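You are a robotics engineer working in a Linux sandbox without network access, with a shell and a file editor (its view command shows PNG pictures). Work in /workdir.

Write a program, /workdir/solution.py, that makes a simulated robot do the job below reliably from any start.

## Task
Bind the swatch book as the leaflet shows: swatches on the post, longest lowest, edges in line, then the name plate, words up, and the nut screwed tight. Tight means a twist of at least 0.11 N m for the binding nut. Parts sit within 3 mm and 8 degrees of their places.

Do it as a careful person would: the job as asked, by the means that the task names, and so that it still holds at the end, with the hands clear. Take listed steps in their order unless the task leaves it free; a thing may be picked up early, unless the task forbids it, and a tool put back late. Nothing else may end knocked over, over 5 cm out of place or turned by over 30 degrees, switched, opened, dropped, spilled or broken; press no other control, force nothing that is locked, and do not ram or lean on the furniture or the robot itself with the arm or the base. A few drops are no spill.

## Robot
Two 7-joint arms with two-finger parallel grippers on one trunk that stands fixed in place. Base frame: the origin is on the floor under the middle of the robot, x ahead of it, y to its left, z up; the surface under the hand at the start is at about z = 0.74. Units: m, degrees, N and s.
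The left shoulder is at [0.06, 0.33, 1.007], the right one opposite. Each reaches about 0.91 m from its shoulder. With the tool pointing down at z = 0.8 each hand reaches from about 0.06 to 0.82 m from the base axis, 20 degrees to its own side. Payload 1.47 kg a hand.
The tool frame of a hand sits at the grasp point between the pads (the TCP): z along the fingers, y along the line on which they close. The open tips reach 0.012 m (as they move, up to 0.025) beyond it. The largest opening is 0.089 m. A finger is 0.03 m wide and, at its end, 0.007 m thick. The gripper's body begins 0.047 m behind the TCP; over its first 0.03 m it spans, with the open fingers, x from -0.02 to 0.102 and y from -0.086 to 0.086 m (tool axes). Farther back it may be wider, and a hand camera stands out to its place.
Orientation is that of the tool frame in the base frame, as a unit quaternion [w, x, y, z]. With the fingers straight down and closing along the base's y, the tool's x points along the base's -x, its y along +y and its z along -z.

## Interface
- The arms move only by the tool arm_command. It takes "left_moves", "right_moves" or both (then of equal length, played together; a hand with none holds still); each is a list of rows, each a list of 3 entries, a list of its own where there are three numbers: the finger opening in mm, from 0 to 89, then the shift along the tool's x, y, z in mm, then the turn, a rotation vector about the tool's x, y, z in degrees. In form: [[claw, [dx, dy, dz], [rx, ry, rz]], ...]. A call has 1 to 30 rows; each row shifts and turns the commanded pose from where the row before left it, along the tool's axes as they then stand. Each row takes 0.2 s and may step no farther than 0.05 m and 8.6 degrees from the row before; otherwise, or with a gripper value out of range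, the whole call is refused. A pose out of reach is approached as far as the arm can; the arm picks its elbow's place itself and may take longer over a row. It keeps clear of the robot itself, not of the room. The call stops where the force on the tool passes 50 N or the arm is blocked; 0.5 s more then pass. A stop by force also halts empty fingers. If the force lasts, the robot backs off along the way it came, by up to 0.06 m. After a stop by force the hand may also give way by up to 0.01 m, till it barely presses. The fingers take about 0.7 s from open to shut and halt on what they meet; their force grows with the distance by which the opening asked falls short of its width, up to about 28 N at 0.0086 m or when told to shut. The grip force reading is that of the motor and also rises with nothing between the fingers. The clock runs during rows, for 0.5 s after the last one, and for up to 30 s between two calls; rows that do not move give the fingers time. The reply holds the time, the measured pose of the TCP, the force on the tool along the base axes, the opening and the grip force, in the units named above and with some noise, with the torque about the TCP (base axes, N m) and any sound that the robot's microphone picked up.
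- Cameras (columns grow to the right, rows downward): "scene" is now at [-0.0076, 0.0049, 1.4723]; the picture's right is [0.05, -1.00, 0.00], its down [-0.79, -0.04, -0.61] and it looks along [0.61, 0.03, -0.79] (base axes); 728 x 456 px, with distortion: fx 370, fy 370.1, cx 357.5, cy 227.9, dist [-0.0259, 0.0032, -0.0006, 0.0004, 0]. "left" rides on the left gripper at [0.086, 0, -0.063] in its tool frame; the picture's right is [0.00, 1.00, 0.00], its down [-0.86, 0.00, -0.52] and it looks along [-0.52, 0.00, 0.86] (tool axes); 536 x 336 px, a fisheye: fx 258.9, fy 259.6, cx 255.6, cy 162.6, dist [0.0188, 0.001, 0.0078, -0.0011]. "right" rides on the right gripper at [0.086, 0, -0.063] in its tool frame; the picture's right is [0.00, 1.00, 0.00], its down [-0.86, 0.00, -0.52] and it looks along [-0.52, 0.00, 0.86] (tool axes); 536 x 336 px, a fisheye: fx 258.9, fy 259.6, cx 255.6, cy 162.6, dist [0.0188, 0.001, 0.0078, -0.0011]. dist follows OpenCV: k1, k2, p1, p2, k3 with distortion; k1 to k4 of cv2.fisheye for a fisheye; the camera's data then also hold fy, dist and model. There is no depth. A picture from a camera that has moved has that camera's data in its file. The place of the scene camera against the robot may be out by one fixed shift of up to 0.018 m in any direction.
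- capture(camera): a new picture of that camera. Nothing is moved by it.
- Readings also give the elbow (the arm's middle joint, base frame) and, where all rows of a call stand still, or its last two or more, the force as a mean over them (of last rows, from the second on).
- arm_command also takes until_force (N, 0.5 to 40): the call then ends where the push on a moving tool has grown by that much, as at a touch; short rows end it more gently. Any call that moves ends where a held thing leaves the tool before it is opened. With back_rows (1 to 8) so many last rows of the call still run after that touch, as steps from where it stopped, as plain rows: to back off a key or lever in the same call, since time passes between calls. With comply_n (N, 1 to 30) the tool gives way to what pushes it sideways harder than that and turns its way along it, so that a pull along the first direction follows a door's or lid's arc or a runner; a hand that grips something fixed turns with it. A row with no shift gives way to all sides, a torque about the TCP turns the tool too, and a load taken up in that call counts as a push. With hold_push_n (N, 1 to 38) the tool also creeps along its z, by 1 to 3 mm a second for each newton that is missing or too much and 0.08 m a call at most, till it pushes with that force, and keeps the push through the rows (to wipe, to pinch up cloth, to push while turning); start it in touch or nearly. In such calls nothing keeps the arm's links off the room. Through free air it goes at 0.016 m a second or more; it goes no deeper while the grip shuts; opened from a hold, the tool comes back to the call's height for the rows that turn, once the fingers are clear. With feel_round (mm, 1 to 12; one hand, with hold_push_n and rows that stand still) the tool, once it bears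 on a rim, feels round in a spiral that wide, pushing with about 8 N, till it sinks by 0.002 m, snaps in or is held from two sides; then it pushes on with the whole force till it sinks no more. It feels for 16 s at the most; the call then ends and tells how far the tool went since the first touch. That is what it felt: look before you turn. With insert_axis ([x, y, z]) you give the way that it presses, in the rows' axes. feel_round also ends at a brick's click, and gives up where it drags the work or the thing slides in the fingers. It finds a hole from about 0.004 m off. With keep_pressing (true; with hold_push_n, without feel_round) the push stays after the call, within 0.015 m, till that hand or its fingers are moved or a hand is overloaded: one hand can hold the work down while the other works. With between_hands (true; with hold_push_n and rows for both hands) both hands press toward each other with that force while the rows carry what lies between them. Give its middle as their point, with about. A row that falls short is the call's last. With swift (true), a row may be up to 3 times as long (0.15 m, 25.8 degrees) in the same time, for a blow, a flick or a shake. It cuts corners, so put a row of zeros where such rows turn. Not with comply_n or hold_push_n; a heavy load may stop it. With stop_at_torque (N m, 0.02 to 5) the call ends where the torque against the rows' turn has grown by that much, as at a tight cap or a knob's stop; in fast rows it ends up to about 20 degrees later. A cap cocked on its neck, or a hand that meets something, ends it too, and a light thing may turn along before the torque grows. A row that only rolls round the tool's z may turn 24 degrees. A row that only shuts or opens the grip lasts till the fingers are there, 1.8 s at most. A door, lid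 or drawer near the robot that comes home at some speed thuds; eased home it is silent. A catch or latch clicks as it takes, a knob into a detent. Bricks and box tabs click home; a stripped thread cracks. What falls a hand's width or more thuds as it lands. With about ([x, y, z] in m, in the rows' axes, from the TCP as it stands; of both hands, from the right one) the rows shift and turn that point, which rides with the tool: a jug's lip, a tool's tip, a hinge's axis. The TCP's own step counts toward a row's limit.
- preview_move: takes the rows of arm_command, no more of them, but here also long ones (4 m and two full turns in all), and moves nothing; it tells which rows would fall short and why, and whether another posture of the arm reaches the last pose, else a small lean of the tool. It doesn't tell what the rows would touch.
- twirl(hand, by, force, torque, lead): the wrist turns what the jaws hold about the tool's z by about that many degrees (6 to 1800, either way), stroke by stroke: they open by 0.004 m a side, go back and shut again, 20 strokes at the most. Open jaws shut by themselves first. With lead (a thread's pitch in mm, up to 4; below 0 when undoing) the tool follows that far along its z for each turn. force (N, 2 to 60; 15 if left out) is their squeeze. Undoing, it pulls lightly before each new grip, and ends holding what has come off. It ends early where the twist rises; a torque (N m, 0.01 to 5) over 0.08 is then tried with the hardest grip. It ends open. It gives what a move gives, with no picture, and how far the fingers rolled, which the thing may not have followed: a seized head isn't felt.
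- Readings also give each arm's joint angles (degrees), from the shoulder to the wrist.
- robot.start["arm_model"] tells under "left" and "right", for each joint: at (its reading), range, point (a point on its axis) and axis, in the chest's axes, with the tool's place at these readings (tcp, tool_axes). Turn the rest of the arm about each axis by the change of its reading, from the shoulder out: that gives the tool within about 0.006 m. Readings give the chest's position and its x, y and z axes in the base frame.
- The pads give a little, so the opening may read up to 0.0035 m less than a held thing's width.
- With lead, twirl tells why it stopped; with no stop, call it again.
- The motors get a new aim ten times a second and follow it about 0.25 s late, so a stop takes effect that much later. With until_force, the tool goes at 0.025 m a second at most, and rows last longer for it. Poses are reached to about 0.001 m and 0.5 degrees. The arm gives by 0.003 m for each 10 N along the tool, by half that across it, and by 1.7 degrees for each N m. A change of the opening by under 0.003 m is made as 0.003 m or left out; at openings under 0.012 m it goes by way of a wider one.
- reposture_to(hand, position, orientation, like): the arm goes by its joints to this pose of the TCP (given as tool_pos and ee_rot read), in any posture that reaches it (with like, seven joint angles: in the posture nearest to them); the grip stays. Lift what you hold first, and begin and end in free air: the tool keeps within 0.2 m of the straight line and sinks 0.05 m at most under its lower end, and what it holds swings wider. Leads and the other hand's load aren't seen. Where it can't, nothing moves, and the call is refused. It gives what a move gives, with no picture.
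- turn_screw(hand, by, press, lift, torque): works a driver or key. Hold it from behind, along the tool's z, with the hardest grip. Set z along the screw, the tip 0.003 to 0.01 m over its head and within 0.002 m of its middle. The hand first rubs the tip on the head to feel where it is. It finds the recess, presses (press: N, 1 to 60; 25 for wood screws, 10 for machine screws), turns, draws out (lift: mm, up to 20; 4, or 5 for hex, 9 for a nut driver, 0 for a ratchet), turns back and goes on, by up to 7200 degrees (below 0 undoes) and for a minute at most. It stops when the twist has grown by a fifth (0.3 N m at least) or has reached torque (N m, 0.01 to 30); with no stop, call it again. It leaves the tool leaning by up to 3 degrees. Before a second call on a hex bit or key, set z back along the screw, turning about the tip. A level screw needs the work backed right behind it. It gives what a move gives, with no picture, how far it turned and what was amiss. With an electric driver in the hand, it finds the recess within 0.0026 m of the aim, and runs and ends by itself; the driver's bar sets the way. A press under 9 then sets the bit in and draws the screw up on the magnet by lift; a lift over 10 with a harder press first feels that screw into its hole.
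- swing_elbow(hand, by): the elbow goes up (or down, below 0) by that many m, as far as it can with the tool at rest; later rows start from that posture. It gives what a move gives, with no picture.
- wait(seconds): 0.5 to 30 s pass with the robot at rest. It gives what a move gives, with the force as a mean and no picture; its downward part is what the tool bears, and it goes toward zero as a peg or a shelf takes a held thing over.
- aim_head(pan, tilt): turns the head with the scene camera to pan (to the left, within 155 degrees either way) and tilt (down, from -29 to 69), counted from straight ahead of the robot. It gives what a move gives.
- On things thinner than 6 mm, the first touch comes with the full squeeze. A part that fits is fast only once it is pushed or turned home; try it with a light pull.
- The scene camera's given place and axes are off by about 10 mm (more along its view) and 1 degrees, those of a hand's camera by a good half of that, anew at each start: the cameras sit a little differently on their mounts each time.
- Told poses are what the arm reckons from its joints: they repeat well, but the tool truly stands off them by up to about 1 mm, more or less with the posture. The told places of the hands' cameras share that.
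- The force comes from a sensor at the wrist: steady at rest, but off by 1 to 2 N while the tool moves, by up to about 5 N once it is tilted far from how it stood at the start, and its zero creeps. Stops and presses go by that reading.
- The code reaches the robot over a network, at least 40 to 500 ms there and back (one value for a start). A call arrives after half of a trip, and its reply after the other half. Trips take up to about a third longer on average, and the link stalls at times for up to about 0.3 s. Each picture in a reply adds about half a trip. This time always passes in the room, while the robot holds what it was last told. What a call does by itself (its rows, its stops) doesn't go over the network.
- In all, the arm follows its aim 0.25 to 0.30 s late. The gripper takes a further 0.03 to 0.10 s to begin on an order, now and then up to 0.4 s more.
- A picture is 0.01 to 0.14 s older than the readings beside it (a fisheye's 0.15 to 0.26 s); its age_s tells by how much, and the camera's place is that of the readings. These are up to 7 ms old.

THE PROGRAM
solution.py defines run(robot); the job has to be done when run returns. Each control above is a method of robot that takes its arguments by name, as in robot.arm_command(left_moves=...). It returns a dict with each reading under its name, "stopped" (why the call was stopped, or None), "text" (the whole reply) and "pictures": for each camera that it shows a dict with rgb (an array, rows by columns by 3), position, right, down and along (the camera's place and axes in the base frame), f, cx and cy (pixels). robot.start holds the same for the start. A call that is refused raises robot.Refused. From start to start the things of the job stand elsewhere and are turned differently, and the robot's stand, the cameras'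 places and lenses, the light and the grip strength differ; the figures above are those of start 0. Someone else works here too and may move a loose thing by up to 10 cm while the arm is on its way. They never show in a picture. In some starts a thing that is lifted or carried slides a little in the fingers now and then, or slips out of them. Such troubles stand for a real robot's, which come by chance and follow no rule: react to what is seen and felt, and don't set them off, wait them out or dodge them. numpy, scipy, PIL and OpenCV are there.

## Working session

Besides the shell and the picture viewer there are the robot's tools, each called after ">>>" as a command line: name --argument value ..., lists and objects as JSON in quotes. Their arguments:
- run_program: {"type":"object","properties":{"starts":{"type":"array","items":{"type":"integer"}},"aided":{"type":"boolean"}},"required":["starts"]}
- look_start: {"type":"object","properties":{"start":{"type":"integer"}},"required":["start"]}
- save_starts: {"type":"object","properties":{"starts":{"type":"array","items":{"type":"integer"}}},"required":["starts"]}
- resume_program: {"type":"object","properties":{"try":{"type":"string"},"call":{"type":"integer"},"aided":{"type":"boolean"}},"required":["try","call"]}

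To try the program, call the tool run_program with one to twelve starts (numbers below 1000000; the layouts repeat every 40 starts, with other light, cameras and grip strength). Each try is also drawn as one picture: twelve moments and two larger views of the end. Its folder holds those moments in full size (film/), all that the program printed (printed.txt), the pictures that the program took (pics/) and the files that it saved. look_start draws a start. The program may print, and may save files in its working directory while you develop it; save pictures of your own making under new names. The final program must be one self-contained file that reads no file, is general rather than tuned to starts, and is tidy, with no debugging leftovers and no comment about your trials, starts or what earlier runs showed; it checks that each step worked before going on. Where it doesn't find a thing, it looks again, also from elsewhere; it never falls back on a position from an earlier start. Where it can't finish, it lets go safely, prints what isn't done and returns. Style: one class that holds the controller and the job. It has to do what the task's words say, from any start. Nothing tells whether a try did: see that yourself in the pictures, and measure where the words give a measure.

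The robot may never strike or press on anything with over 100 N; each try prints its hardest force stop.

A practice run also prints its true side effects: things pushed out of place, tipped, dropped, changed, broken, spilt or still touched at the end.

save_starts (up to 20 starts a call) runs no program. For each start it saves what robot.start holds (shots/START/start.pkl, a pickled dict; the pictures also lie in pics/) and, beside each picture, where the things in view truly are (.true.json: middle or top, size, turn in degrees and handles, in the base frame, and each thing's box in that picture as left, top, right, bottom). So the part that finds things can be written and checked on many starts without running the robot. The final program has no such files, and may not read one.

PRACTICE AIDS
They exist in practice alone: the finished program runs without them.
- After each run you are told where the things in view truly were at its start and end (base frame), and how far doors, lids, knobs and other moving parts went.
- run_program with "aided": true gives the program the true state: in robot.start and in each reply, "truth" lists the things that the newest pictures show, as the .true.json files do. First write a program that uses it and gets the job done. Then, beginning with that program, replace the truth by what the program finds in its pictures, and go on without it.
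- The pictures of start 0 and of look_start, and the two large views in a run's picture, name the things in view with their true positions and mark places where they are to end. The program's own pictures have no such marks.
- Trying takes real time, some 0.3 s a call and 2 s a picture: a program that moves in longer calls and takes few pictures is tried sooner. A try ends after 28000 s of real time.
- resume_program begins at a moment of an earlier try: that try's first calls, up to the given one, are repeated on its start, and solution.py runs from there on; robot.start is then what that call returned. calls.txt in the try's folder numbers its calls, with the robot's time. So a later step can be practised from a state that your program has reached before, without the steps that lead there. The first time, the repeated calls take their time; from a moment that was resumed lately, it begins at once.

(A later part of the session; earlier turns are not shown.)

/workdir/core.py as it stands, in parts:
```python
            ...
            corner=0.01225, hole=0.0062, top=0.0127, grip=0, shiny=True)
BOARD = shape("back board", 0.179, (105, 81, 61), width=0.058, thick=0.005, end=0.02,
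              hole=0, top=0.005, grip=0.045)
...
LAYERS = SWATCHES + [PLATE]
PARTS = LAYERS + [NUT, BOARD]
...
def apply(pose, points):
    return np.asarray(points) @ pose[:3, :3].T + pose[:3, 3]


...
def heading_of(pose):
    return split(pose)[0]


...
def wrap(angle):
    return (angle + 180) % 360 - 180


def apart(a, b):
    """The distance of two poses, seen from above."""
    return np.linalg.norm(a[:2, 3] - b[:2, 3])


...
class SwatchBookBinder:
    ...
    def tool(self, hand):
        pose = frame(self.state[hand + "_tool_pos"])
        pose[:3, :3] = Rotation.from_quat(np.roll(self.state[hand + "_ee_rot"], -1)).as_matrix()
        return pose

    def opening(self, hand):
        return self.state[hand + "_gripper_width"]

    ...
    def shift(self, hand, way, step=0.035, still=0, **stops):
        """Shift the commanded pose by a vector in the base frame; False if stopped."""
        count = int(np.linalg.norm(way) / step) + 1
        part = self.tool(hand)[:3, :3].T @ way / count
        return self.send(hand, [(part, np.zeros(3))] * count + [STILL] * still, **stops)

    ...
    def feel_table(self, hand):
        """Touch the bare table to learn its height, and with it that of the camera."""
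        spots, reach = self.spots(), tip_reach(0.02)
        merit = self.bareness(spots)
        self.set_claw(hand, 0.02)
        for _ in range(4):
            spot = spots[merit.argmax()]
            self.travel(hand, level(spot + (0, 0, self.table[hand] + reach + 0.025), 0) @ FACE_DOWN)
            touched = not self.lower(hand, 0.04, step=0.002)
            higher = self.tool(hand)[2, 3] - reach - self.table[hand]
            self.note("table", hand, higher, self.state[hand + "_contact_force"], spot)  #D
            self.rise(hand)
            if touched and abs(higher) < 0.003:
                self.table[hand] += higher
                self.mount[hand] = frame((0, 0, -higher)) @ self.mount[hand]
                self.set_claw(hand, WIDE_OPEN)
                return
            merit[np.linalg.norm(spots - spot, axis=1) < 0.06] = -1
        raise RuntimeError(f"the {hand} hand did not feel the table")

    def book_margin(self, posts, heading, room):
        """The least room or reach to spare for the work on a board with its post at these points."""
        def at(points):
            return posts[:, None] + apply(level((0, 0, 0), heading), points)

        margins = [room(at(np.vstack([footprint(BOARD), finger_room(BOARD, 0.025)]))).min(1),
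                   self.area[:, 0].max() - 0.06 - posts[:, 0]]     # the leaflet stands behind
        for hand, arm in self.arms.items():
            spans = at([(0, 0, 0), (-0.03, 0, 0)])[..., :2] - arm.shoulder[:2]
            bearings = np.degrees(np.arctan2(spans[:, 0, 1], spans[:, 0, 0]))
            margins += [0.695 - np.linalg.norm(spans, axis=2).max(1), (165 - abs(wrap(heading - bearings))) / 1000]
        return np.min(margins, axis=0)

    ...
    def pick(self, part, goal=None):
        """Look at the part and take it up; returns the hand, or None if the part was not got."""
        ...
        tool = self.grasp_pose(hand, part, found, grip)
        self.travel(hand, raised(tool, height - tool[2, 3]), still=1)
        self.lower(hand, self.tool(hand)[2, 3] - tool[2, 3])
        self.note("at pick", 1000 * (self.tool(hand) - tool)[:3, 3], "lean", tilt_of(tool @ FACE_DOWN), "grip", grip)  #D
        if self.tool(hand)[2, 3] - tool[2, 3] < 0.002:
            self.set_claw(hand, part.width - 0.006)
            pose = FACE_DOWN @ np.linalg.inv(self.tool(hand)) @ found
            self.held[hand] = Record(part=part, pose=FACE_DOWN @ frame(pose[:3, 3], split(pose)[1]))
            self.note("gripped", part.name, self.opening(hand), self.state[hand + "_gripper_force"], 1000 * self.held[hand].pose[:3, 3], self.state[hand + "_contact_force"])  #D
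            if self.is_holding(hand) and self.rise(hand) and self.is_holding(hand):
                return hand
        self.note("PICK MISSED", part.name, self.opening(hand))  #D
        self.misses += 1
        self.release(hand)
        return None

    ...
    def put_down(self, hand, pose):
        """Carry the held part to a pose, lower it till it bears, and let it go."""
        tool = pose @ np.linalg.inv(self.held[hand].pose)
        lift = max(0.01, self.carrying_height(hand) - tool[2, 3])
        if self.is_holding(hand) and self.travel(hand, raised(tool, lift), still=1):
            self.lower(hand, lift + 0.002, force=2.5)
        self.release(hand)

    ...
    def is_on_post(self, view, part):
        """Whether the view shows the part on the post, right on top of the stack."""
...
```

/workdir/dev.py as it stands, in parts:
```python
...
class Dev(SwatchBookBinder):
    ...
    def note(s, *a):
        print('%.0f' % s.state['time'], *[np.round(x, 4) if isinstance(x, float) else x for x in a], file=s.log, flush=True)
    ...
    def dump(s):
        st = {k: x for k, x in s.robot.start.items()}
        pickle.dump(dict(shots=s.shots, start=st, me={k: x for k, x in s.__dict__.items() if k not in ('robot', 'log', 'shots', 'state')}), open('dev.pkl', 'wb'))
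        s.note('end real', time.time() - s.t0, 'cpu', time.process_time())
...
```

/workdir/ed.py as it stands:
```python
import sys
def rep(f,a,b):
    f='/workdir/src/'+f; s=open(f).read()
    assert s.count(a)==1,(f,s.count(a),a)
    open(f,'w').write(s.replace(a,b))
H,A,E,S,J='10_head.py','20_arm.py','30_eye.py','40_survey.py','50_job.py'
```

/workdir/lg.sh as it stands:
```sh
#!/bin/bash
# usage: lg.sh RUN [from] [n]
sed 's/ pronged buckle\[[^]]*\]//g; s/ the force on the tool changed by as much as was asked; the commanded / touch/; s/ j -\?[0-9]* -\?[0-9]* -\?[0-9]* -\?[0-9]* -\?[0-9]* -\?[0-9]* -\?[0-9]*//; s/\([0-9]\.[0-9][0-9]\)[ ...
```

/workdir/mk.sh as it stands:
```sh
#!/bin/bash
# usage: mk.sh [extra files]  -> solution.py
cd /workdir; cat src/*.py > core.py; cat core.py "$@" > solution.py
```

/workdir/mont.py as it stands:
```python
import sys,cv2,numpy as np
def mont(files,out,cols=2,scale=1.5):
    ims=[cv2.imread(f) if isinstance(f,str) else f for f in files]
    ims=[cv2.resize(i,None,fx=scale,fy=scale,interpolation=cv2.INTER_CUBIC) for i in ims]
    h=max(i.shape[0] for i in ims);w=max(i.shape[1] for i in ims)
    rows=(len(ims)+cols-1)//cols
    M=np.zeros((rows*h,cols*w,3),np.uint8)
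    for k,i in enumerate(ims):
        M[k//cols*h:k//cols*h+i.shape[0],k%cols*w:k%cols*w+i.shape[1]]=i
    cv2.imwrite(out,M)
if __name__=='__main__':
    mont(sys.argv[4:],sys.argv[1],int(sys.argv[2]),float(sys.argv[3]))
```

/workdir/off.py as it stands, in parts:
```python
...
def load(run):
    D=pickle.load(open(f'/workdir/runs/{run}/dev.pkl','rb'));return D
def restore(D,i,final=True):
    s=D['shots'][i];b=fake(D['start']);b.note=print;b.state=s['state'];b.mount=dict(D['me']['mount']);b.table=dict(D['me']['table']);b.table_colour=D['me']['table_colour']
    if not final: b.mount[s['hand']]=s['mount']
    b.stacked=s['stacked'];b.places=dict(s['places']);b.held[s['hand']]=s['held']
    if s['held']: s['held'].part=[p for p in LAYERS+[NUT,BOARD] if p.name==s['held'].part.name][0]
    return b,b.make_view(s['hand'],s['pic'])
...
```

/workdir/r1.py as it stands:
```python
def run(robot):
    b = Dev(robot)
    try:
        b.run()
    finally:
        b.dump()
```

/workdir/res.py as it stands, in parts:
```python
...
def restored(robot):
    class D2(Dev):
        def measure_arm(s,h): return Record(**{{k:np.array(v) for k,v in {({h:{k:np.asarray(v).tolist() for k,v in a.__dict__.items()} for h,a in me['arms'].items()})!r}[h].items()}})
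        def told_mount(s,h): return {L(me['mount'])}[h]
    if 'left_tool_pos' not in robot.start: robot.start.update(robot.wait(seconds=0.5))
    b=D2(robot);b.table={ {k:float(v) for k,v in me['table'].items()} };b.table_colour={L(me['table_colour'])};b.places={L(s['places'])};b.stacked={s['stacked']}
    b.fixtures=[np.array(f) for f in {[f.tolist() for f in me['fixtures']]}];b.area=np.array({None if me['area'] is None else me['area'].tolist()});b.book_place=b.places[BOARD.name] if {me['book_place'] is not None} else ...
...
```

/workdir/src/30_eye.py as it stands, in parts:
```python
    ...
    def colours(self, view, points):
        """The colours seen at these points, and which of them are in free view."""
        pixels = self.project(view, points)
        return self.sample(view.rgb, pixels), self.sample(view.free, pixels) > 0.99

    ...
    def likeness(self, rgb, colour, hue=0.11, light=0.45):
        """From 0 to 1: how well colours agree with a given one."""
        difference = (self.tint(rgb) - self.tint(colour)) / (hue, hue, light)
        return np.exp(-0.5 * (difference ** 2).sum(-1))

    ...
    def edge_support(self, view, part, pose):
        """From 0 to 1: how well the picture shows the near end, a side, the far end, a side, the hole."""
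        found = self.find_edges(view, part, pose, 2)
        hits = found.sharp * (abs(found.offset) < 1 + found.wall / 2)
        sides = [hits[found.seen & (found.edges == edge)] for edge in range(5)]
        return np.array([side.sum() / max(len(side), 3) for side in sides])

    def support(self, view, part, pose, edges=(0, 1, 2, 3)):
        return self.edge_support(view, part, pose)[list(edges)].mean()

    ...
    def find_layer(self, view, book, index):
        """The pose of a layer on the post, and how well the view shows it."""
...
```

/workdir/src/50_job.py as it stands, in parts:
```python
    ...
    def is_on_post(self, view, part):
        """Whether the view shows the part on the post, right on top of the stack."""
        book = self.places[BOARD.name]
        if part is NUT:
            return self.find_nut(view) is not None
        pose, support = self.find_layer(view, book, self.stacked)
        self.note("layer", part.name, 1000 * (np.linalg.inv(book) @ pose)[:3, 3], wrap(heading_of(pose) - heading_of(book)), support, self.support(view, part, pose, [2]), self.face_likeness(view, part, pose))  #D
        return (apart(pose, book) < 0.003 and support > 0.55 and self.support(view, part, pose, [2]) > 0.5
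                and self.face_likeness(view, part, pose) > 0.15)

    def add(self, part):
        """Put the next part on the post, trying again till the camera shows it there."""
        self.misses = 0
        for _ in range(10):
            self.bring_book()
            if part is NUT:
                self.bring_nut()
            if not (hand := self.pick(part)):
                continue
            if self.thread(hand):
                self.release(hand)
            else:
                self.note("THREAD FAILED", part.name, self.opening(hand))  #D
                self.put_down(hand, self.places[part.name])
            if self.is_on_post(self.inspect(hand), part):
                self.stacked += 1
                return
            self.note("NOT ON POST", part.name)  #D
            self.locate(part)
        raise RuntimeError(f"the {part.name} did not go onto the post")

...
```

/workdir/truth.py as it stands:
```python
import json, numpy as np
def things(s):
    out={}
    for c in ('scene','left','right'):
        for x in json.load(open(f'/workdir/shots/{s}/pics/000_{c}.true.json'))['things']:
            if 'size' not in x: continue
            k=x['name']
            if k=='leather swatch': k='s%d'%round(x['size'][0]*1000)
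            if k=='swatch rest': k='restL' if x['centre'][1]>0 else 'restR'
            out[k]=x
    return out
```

View /workdir/v/a.png

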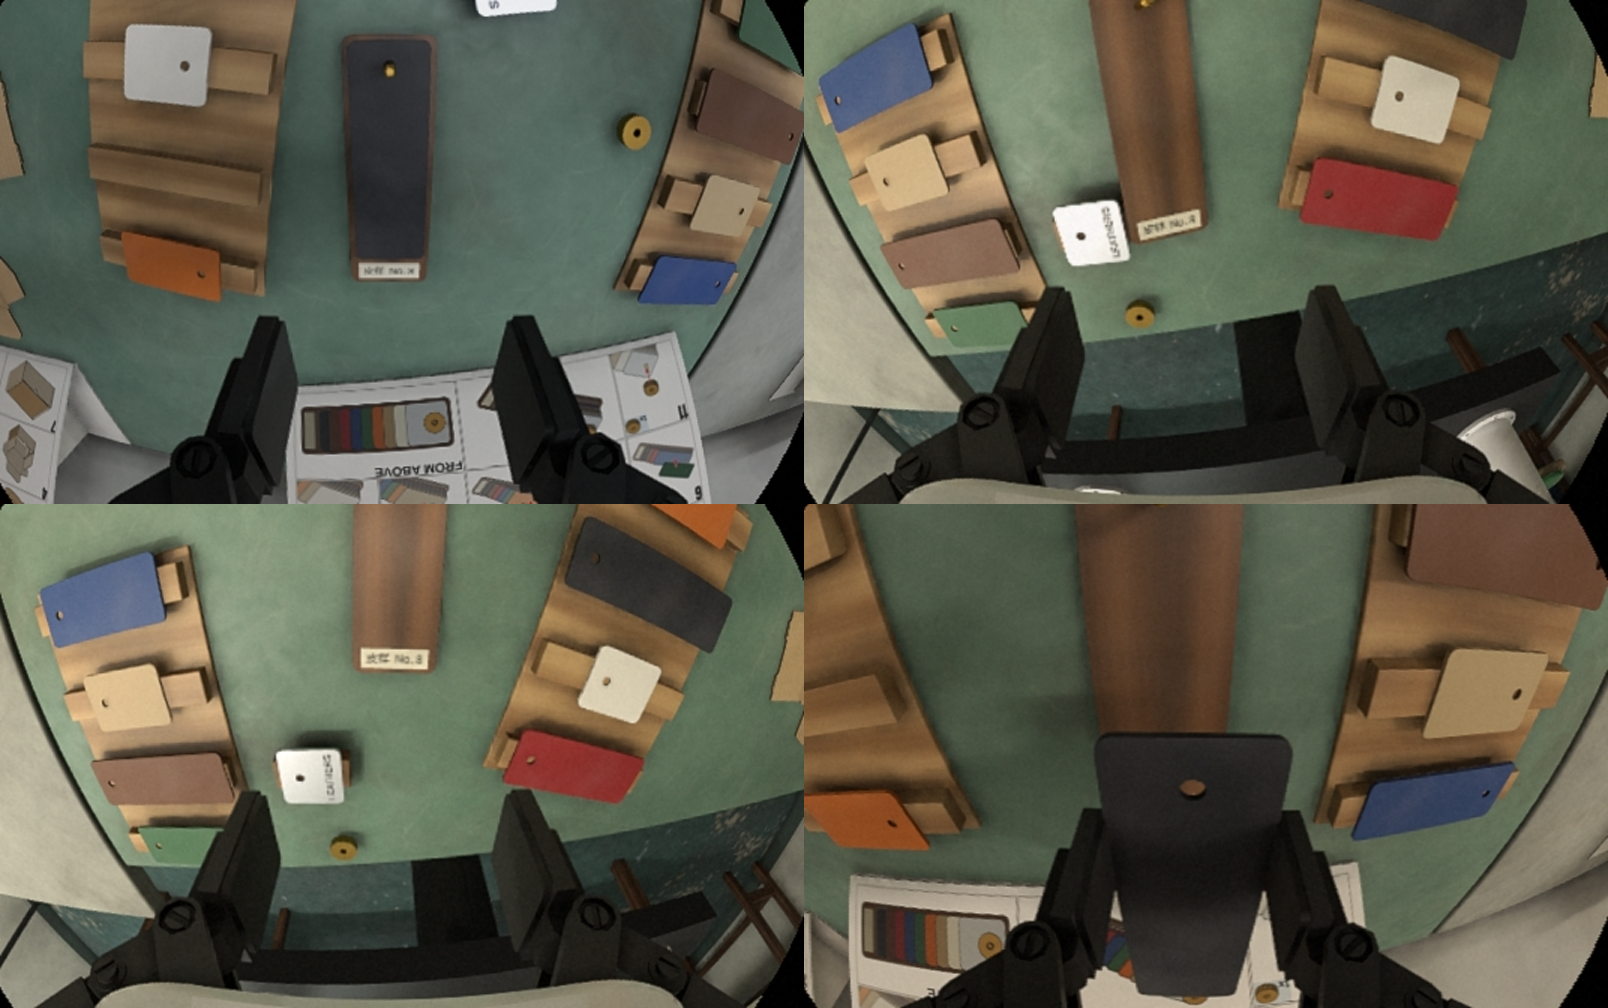

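```bash
cd /workdir && export OMP_NUM_THREADS=1 OPENBLAS_NUM_THREADS=1 && cat > r4.py <<'E'
def run(robot):
    b = restored(robot)
    try:
        b.book_place=None
        def show(hand,t):
            T=robot.capture(camera=hand).get('truth') or []
            b.note(t,np.round(1000*b.tool(hand)[:3,3],1),b.opening(hand),b.state[hand+'_gripper_force'],b.state[hand+'_contact_force'],b.state[hand+'_torque'],[(x['centre'],x['yaw'],x['tilt']) for x in T if x['name']=='back board'])
        for rep in range(3):
            hand=b.pick(BOARD,b.places[BOARD.name])
            if not hand: continue
            show(hand,'up')
            for k in range(3):
                b.state=robot.wait(seconds=5); show(hand,'wait')
            for k in range(4):
                ok=b.shift(hand,(0.03*(-1)**(k+1),0,0),step=0.01); show(hand,'move %s'%ok)
                if not ok: break
            b.put_down(hand,b.places[BOARD.name])
    finally:
        b.dump()
E
python3 res.py 024_start3 12 r4.py
```

```text
call 48 hand left pick/inspect/look_at stacked 0
```

>>> resume_program --try "024_start3" --call 48 --aided true

```text
start 3: the program ran to its end; ended at 222 s after 36 calls; force stops 0; side effects: none; picture: runs/025_start3/film.png
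truly, at the start (base frame, m): back board middle [0.703, 0.104, 0.762], turned 169.0 degrees; leather swatch middle [0.695, -0.112, 0.758], turned -109.0 degrees; leather swatch middle [0.573, 0.295, 0.758], turned -92.0 degrees; leather swatch middle [0.547, -0.062, 0.758], turned -109.0 degrees; leather swatch middle [0.729, 0.29, 0.758], turned -92.0 degrees; leather swatch middle [0.495, 0.298, 0.758], turned -92.0 degrees; leather swatch middle [0.769, -0.137, 0.758], turned -109.0 degrees; leather swatch middle [0.651, 0.293, 0.758], turned -92.0 degrees; leather swatch middle [0.621, -0.087, 0.758], turned -109.0 degrees; name plate middle [0.565, 0.155, 0.758], turned -94.0 degrees; binding nut middle [0.476, 0.145, 0.746], turned 111.0 degrees; plate block middle [0.565, 0.155, 0.748], turned -94.0 degrees; swatch rest middle [0.612, 0.294, 0.748], turned -92.0 degrees; swatch rest middle [0.658, -0.1, 0.748], turned -109.0 degrees
truly, at the end (base frame, m): back board middle [0.756, 0.158, 0.762], turned 166.0 degrees; leather swatch middle [0.695, -0.112, 0.758], turned -109.0 degrees; leather swatch middle [0.573, 0.295, 0.758], turned -92.0 degrees; leather swatch middle [0.547, -0.062, 0.758], turned -109.0 degrees; leather swatch middle [0.729, 0.29, 0.758], turned -92.0 degrees; leather swatch middle [0.495, 0.298, 0.758], turned -92.0 degrees; leather swatch middle [0.769, -0.137, 0.758], turned -109.0 degrees; leather swatch middle [0.651, 0.293, 0.758], turned -92.0 degrees; leather swatch middle [0.621, -0.087, 0.758], turned -109.0 degrees; name plate middle [0.565, 0.155, 0.758], turned -94.0 degrees; binding nut middle [0.476, 0.145, 0.746], turned 111.0 degrees; brown mailer left front ear middle [0.556, -0.421, 0.741], turned to -0.0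 degrees (shut 90.0, open 0.0); brown mailer front wall middle [0.555, -0.53, 0.741], turned to 0.0 degrees (shut 90.0, open 0.0); leaflet middle [0.971, 0.085, 0.873], turned -84.0 degrees; plate block middle [0.565, 0.155, 0.748], turned -94.0 degrees; swatch rest middle [0.612, 0.294, 0.748], turned -92.0 degrees
truly, parts that move: brown mailer left front ear turns from 90 (shut) to 0 (open) degrees: -0 at the start, -0 to -0 on the way, -0 at the end; brown mailer front wall turns from 90 (shut) to 0 (open) degrees: 0 at the start, 0 to 0 on the way, 0 at the end; brown mailer left wall top turns from 90 (shut) to 0 (open) degrees: 0 at the start, 0 to 0 on the way, 0 at the end; brown mailer left outer wall turns from 90 (shut) to 0 (open) degrees: -0 at the start, -0 to -0 on the way, -0 at the end; brown mailer left inner wall turns from 90 (shut) to 0 (open) degrees: 0 at the start, 0 to 0 on the way, 0 at the end; brown mailer right front ear turns from 90 (shut) to 0 (open) degrees: -0 at the start, -0 to -0 on the way, -0 at the end
```

```bash
cd /workdir; W=230 ./lg.sh 025_start3 0 70 | grep -v " look \| book "
```

```text
158 at pick [-0.4   0.76 -0.34] lean 0.0 grip 0.055
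160 gripped back board 0.0581 16.5 [55.05  0.2  16.86] [-0.5, 0.3, 2.6]
165 up [716.8 100.7 791.2] 0.0581 16.9 [-0.2, 0.1, -0.3] [0.0, -0.03, 0.0] [([0.703, 0.104, 0.791], 168.0, 0)]
171 wait [716.8 100.7 791.3] 0.0581 17.3 [-0.3, 0.0, -0.5] [0.01, -0.05, 0.01] [([0.703, 0.104, 0.791], 168.0, 0)]
178 wait [716.8 100.7 791.3] 0.0581 16.7 [-0.2, -0.1, -0.2] [0.01, -0.03, 0.01] [([0.703, 0.104, 0.791], 168.0, 0)]
185 wait [716.8 100.7 791.3] 0.0581 16.5 [0.0, 0.0, -0.5] [0.0, 0.0, 0.0] [([0.703, 0.104, 0.791], 168.0, 0)]
187 move True [686.8 100.7 791.1] 0.0581 16.7 [0.2, -0.2, -0.3] [0.03, 0.02, 0.0] [([0.673, 0.103, 0.791], 168.0, 0)]
189 stop left run  the held thing left the tool; the commanded pose is now the measured  F [0.0, -0.1, 0.3] p [0.7093, 0.1016, 0.7917]
189 move False [709.3 101.6 791.7] 0.0513 0.0 [0.0, -0.1, 0.3] [0.02, 0.0, 0.0] [([0.685, 0.102, 0.762], 170.0, 0)]
205 stop left lower  touch F [-0.1, -0.2, 1.0] p [0.7039, 0.0985, 0.7639]
205 at pick [ 0.32 -0.2   2.56] lean 0.0 grip 0.05
205 PICK MISSED back board 0.0705
211 BOOK NOT FOUND
216 located back board [0.82 0.14 0.75] -14.2037
221 MOVED back board
221 end real 76.9937 cpu 1.5459
```

```bash
cd /workdir && export OMP_NUM_THREADS=1 OPENBLAS_NUM_THREADS=1 && python3 - <<'X'
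from ed import *
rep(S,"spans = at([(0, 0, 0), (-0.03, 0, 0)])","spans = at([(0, 0, 0), (-0.07, 0, 0)])")
s=open('/workdir/src/50_job.py').read()
a=s.index("        pose, support = self.find_layer(view, book, self.stacked)");b=s.index("    def add(self, part)")
s=s[:a]+'''        pose, support = self.find_layer(view, book, self.stacked)
        beyond_post = [(x, y, 0) for x in (0.007, 0.011) for y in (-0.018, -0.012, 0.012, 0.018)]
        rgb = np.median(self.colours(view, apply(pose, beyond_post))[0], axis=0)
        own, under = (self.likeness(rgb, layer.colour, hue=0.16, light=0.6)
                      for layer in (part, PARTS[self.stacked - 1]))
        self.note("layer", part.name, 1000 * (np.linalg.inv(book) @ pose)[:3, 3], wrap(heading_of(pose) - heading_of(book)), self.edge_support(view, part, pose), own, under)  #D
        return apart(pose, book) < 0.003 and support > 0.5 and own > max(under, 0.1)

'''+s[b:]
open('/workdir/src/50_job.py','w').write(s)
X
./mk.sh dev.py r1.py; cat t_place.py; python3 t_place.py | cut -c1-150
```

```text
from off import *
import time
ims=[];k=400
def px(p): return int((0.45-p[1])*k),int((0.92-p[0])*k)
for s in range(40):
    d=pickle.load(open(f'shots/{s}/start.pkl','rb'));b=fake(d);T=things(s);out=[]
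    b.note=lambda *a:out.append(a)
    for p in PARTS: b.places[p.name]=true_pose(p,T)
    b.map_work_space();t=time.time();g=b.better_place()
    leans=[]
    for p in SWATCHES:
        h=b.nearest_hand(b.places[p.name]);leans.append(tilt_of(b.grasp_pose(h,p,b.places[p.name])@FACE_DOWN))
    print(s,'now %.3f new %.3f turn %d'%out[0][1:4],out[0][4][:2],'move' if g is not None else 'stay','lean',np.round(max(leans),1),'tilts',[t['tilt'] for t in T.values() if t.get('tilt')], 'leaflet',T.get('leaflet',{}).get('centre'),'far %.3f'%(b.area[:,0].max()-.015),'%.1fs'%(time.time()-t))
    im=np.full((int(.66*k),int(.9*k),3),255,np.uint8)
    def poly(P,c): cv2.polylines(im,[cv2.convexHull(np.array([px(p) for p in P]))],True,c,1)
    for o in b.fixtures: poly(o,(100,100,100))
    poly(b.area,(200,200,0));poly(apply(b.places[NUT.name],footprint(NUT)),(255,0,0))
    for P,c in((b.places[BOARD.name],(0,0,255)),(g,(0,170,0))):
        if P is not None: poly(apply(P,footprint(BOARD)),c);cv2.circle(im,px(P[:3,3]),3,c,-1)
    cv2.putText(im,str(s),(3,18),0,.6,(0,0,0),2);ims.append(im)
mont(ims,'v/lay0.png',8,.7)Traceback (most recent call last):
  File "/workdir/t_place.py", line 12, in <module>
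    h=b.nearest_hand(b.places[p.name]);leans.append(tilt_of(b.grasp_pose(h,p,b.places[p.name])@FACE_DOWN))
                                                            ~~~~~~~~~~~~^^^^^^^^^^^^^^^^^^^^^^
TypeError: SwatchBookBinder.grasp_pose() missing 1 required positional argument: 'grip'
```

```bash
cd /workdir && export OMP_NUM_THREADS=1 OPENBLAS_NUM_THREADS=1 && cat > t_layer.py <<'E'
from off import *
for run in sys.argv[1:]:
    D=load(run);sh=D['shots']
    for i,x in enumerate(sh[:-1]):
        if x['tag'].startswith('add/inspect') and x['stacked']<9:
            b,v=restore(D,i);b.places['back board']=sh[i+1]['places']['back board'];k=x['stacked'];out=[]
            b.note=lambda *a:out.append('%s e%s %.2f/%.2f'%(a[1][:5],np.round(a[4],1),a[5],a[6]))
            r=b.is_on_post(v,LAYERS[k]); r2=None
            if k<8: b.stacked+=1;r2=b.is_on_post(v,LAYERS[k+1])
            print(run,i,r,r2,*out)
E
python3 t_layer.py 024_start32 024_start3 024_start18 | head -20
```

```text
024_start32 16 True False black e[1.  1.  0.6 1.  0.7] 1.00/0.08 brown e[1.  1.  0.  1.  0.8] 0.03/0.99
024_start32 19 True False brown e[0.9 0.9 1.  0.2 0.7] 0.76/0.13 red s e[0.9 1.  0.  0.1 0.4] 0.00/0.75
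024_start32 22 True False red s e[1.  1.  1.  1.  0.8] 0.67/0.03 blue  e[1.  1.  0.1 1.  0.8] 0.00/0.71
024_start32 25 True False blue  e[1.  1.  1.  1.  0.8] 0.73/0.00 green e[1.  1.  0.  0.9 0.8] 0.00/0.72
024_start32 28 True False green e[1.  1.  1.  0.9 1. ] 0.93/0.00 orang e[1.  1.  0.  0.8 0.9] 0.00/0.94
024_start32 31 True False orang e[1. 1. 1. 1. 1.] 0.74/0.00 tan s e[1. 1. 0. 1. 1.] 0.01/0.76
024_start32 34 True False tan s e[1. 1. 1. 1. 1.] 0.85/0.00 white e[1. 1. 0. 1. 1.] 0.30/0.86
024_start32 37 True False white e[1.  1.  1.  1.  0.8] 0.96/0.33 name  e[1. 1. 0. 1. 1.] 0.93/0.96
024_start32 40 True None name  e[1. 1. 1. 1. 1.] 0.99/0.86
024_start3 34 True False black e[1.  1.  0.1 0.8 0.6] 0.80/0.12 brown e[1.  1.  0.  0.8 0.7] 0.05/0.80
024_start18 16 True False black e[1.  0.5 0.4 1.  0.7] 0.92/0.04 brown e[1.  0.5 0.  1.  0.6] 0.01/0.92
```

```bash
cd /workdir && export OMP_NUM_THREADS=1 OPENBLAS_NUM_THREADS=1 && python3 - <<'X'
from ed import *
rep(J,'''        return apart(pose, book) < 0.003 and support > 0.5 and own > max(under, 0.1)
''','''        far_end = self.stacked == 0 or self.support(view, part, pose, [2]) > 0.5     # the label outshines the first
        return apart(pose, book) < 0.003 and support > 0.5 and far_end and own > max(under / 2, 0.1)
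''')
X
./mk.sh dev.py r1.py; sed -i 's/b.grasp_pose(h,p,b.places\[p.name\])/b.grasp_pose(h,p,b.places[p.name],0.025)/' t_place.py; python3 t_place.py | cut -c1-62 | paste - - 
```

```text
0 now 0.031 new 0.020 turn 0 [ 0.58 -0.02] stay lean 0.0 tilts	1 now -0.044 new 0.013 turn 30 [0.62 0.04] move lean 0.0 tilts
2 now -0.055 new 0.018 turn 20 [0.57 0.12] move lean 0.0 tilts	3 now -0.131 new 0.008 turn 0 [0.63 0.06] move lean 5.5 tilts 
4 now -0.004 new 0.020 turn 0 [ 0.52 -0.05] move lean 0.0 tilt	5 now -0.110 new 0.020 turn 50 [0.62 0.06] move lean 6.0 tilts
6 now 0.004 new 0.020 turn -20 [0.5  0.01] stay lean 0.0 tilts	7 now -0.068 new 0.020 turn -20 [0.62 0.03] move lean 0.0 tilt
8 now -0.058 new 0.021 turn 80 [ 0.51 -0.04] move lean 2.5 til	9 now -0.050 new 0.016 turn 0 [0.54 0.06] move lean 0.0 tilts 
10 now -0.019 new 0.020 turn -10 [0.61 0.02] move lean 3.5 til	11 now -0.006 new 0.021 turn 10 [0.63 0.03] move lean 0.0 tilt
12 now -0.020 new 0.022 turn -30 [0.55 0.02] move lean 0.0 til	13 now -0.016 new 0.020 turn -40 [0.59 0.08] move lean 0.0 til
14 now -0.020 new 0.021 turn 0 [ 0.59 -0.08] move lean 0.0 til	15 now -0.077 new 0.020 turn -60 [ 0.56 -0.11] move lean 0.0 t
16 now -0.069 new 0.020 turn 30 [0.63 0.  ] move lean 0.0 tilt	17 now -0.014 new 0.020 turn 40 [ 0.55 -0.12] move lean 0.0 ti
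18 now -0.106 new 0.016 turn 100 [0.57 0.02] move lean 0.0 til	19 now -0.007 new 0.021 turn 0 [0.59 0.03] move lean 0.0 tilts
20 now 0.014 new 0.020 turn 20 [0.58 0.11] stay lean 0.0 tilts	21 now 0.001 new 0.020 turn 20 [0.46 0.06] stay lean 0.0 tilts
22 now -0.032 new 0.020 turn 80 [ 0.49 -0.1 ] move lean 0.0 ti	23 now -0.012 new 0.020 turn -10 [ 0.48 -0.12] move lean 0.0 t
24 now 0.002 new 0.021 turn 20 [0.48 0.  ] stay lean 0.0 tilts	25 now -0.041 new 0.012 turn -80 [ 0.63 -0.04] move lean 0.0 t
26 now -0.037 new 0.020 turn 10 [0.56 0.12] move lean 0.0 tilt	27 now -0.012 new 0.013 turn -10 [ 0.58 -0.01] move lean 0.0 t
28 now 0.002 new 0.021 turn -20 [ 0.5  -0.06] stay lean 0.0 ti	29 now -0.015 new 0.023 turn -10 [ 0.54 -0.14] move lean 0.0 t
30 now -0.111 new 0.020 turn 30 [ 0.53 -0.11] move lean 0.0 ti	31 now -0.024 new 0.020 turn -20 [0.59 0.07] move lean 0.0 til
32 now -0.058 new 0.024 turn -10 [ 0.61 -0.04] move lean 0.0 t	33 now -0.063 new 0.019 turn 0 [0.63 0.02] move lean 0.0 tilts
34 now 0.001 new 0.021 turn 0 [0.54 0.01] stay lean 0.0 tilts 	35 now -0.028 new 0.010 turn 0 [0.56 0.04] move lean 8.5 tilts
36 now -0.040 new 0.017 turn -30 [ 0.63 -0.03] move lean 1.5 t	37 now -0.023 new 0.020 turn 10 [ 0.6  -0.06] move lean 0.0 ti
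38 now -0.003 new 0.023 turn 0 [0.55 0.06] move lean 0.0 tilts	39 now -0.066 new 0.018 turn 10 [ 0.55 -0.04] move lean 0.0 ti
```

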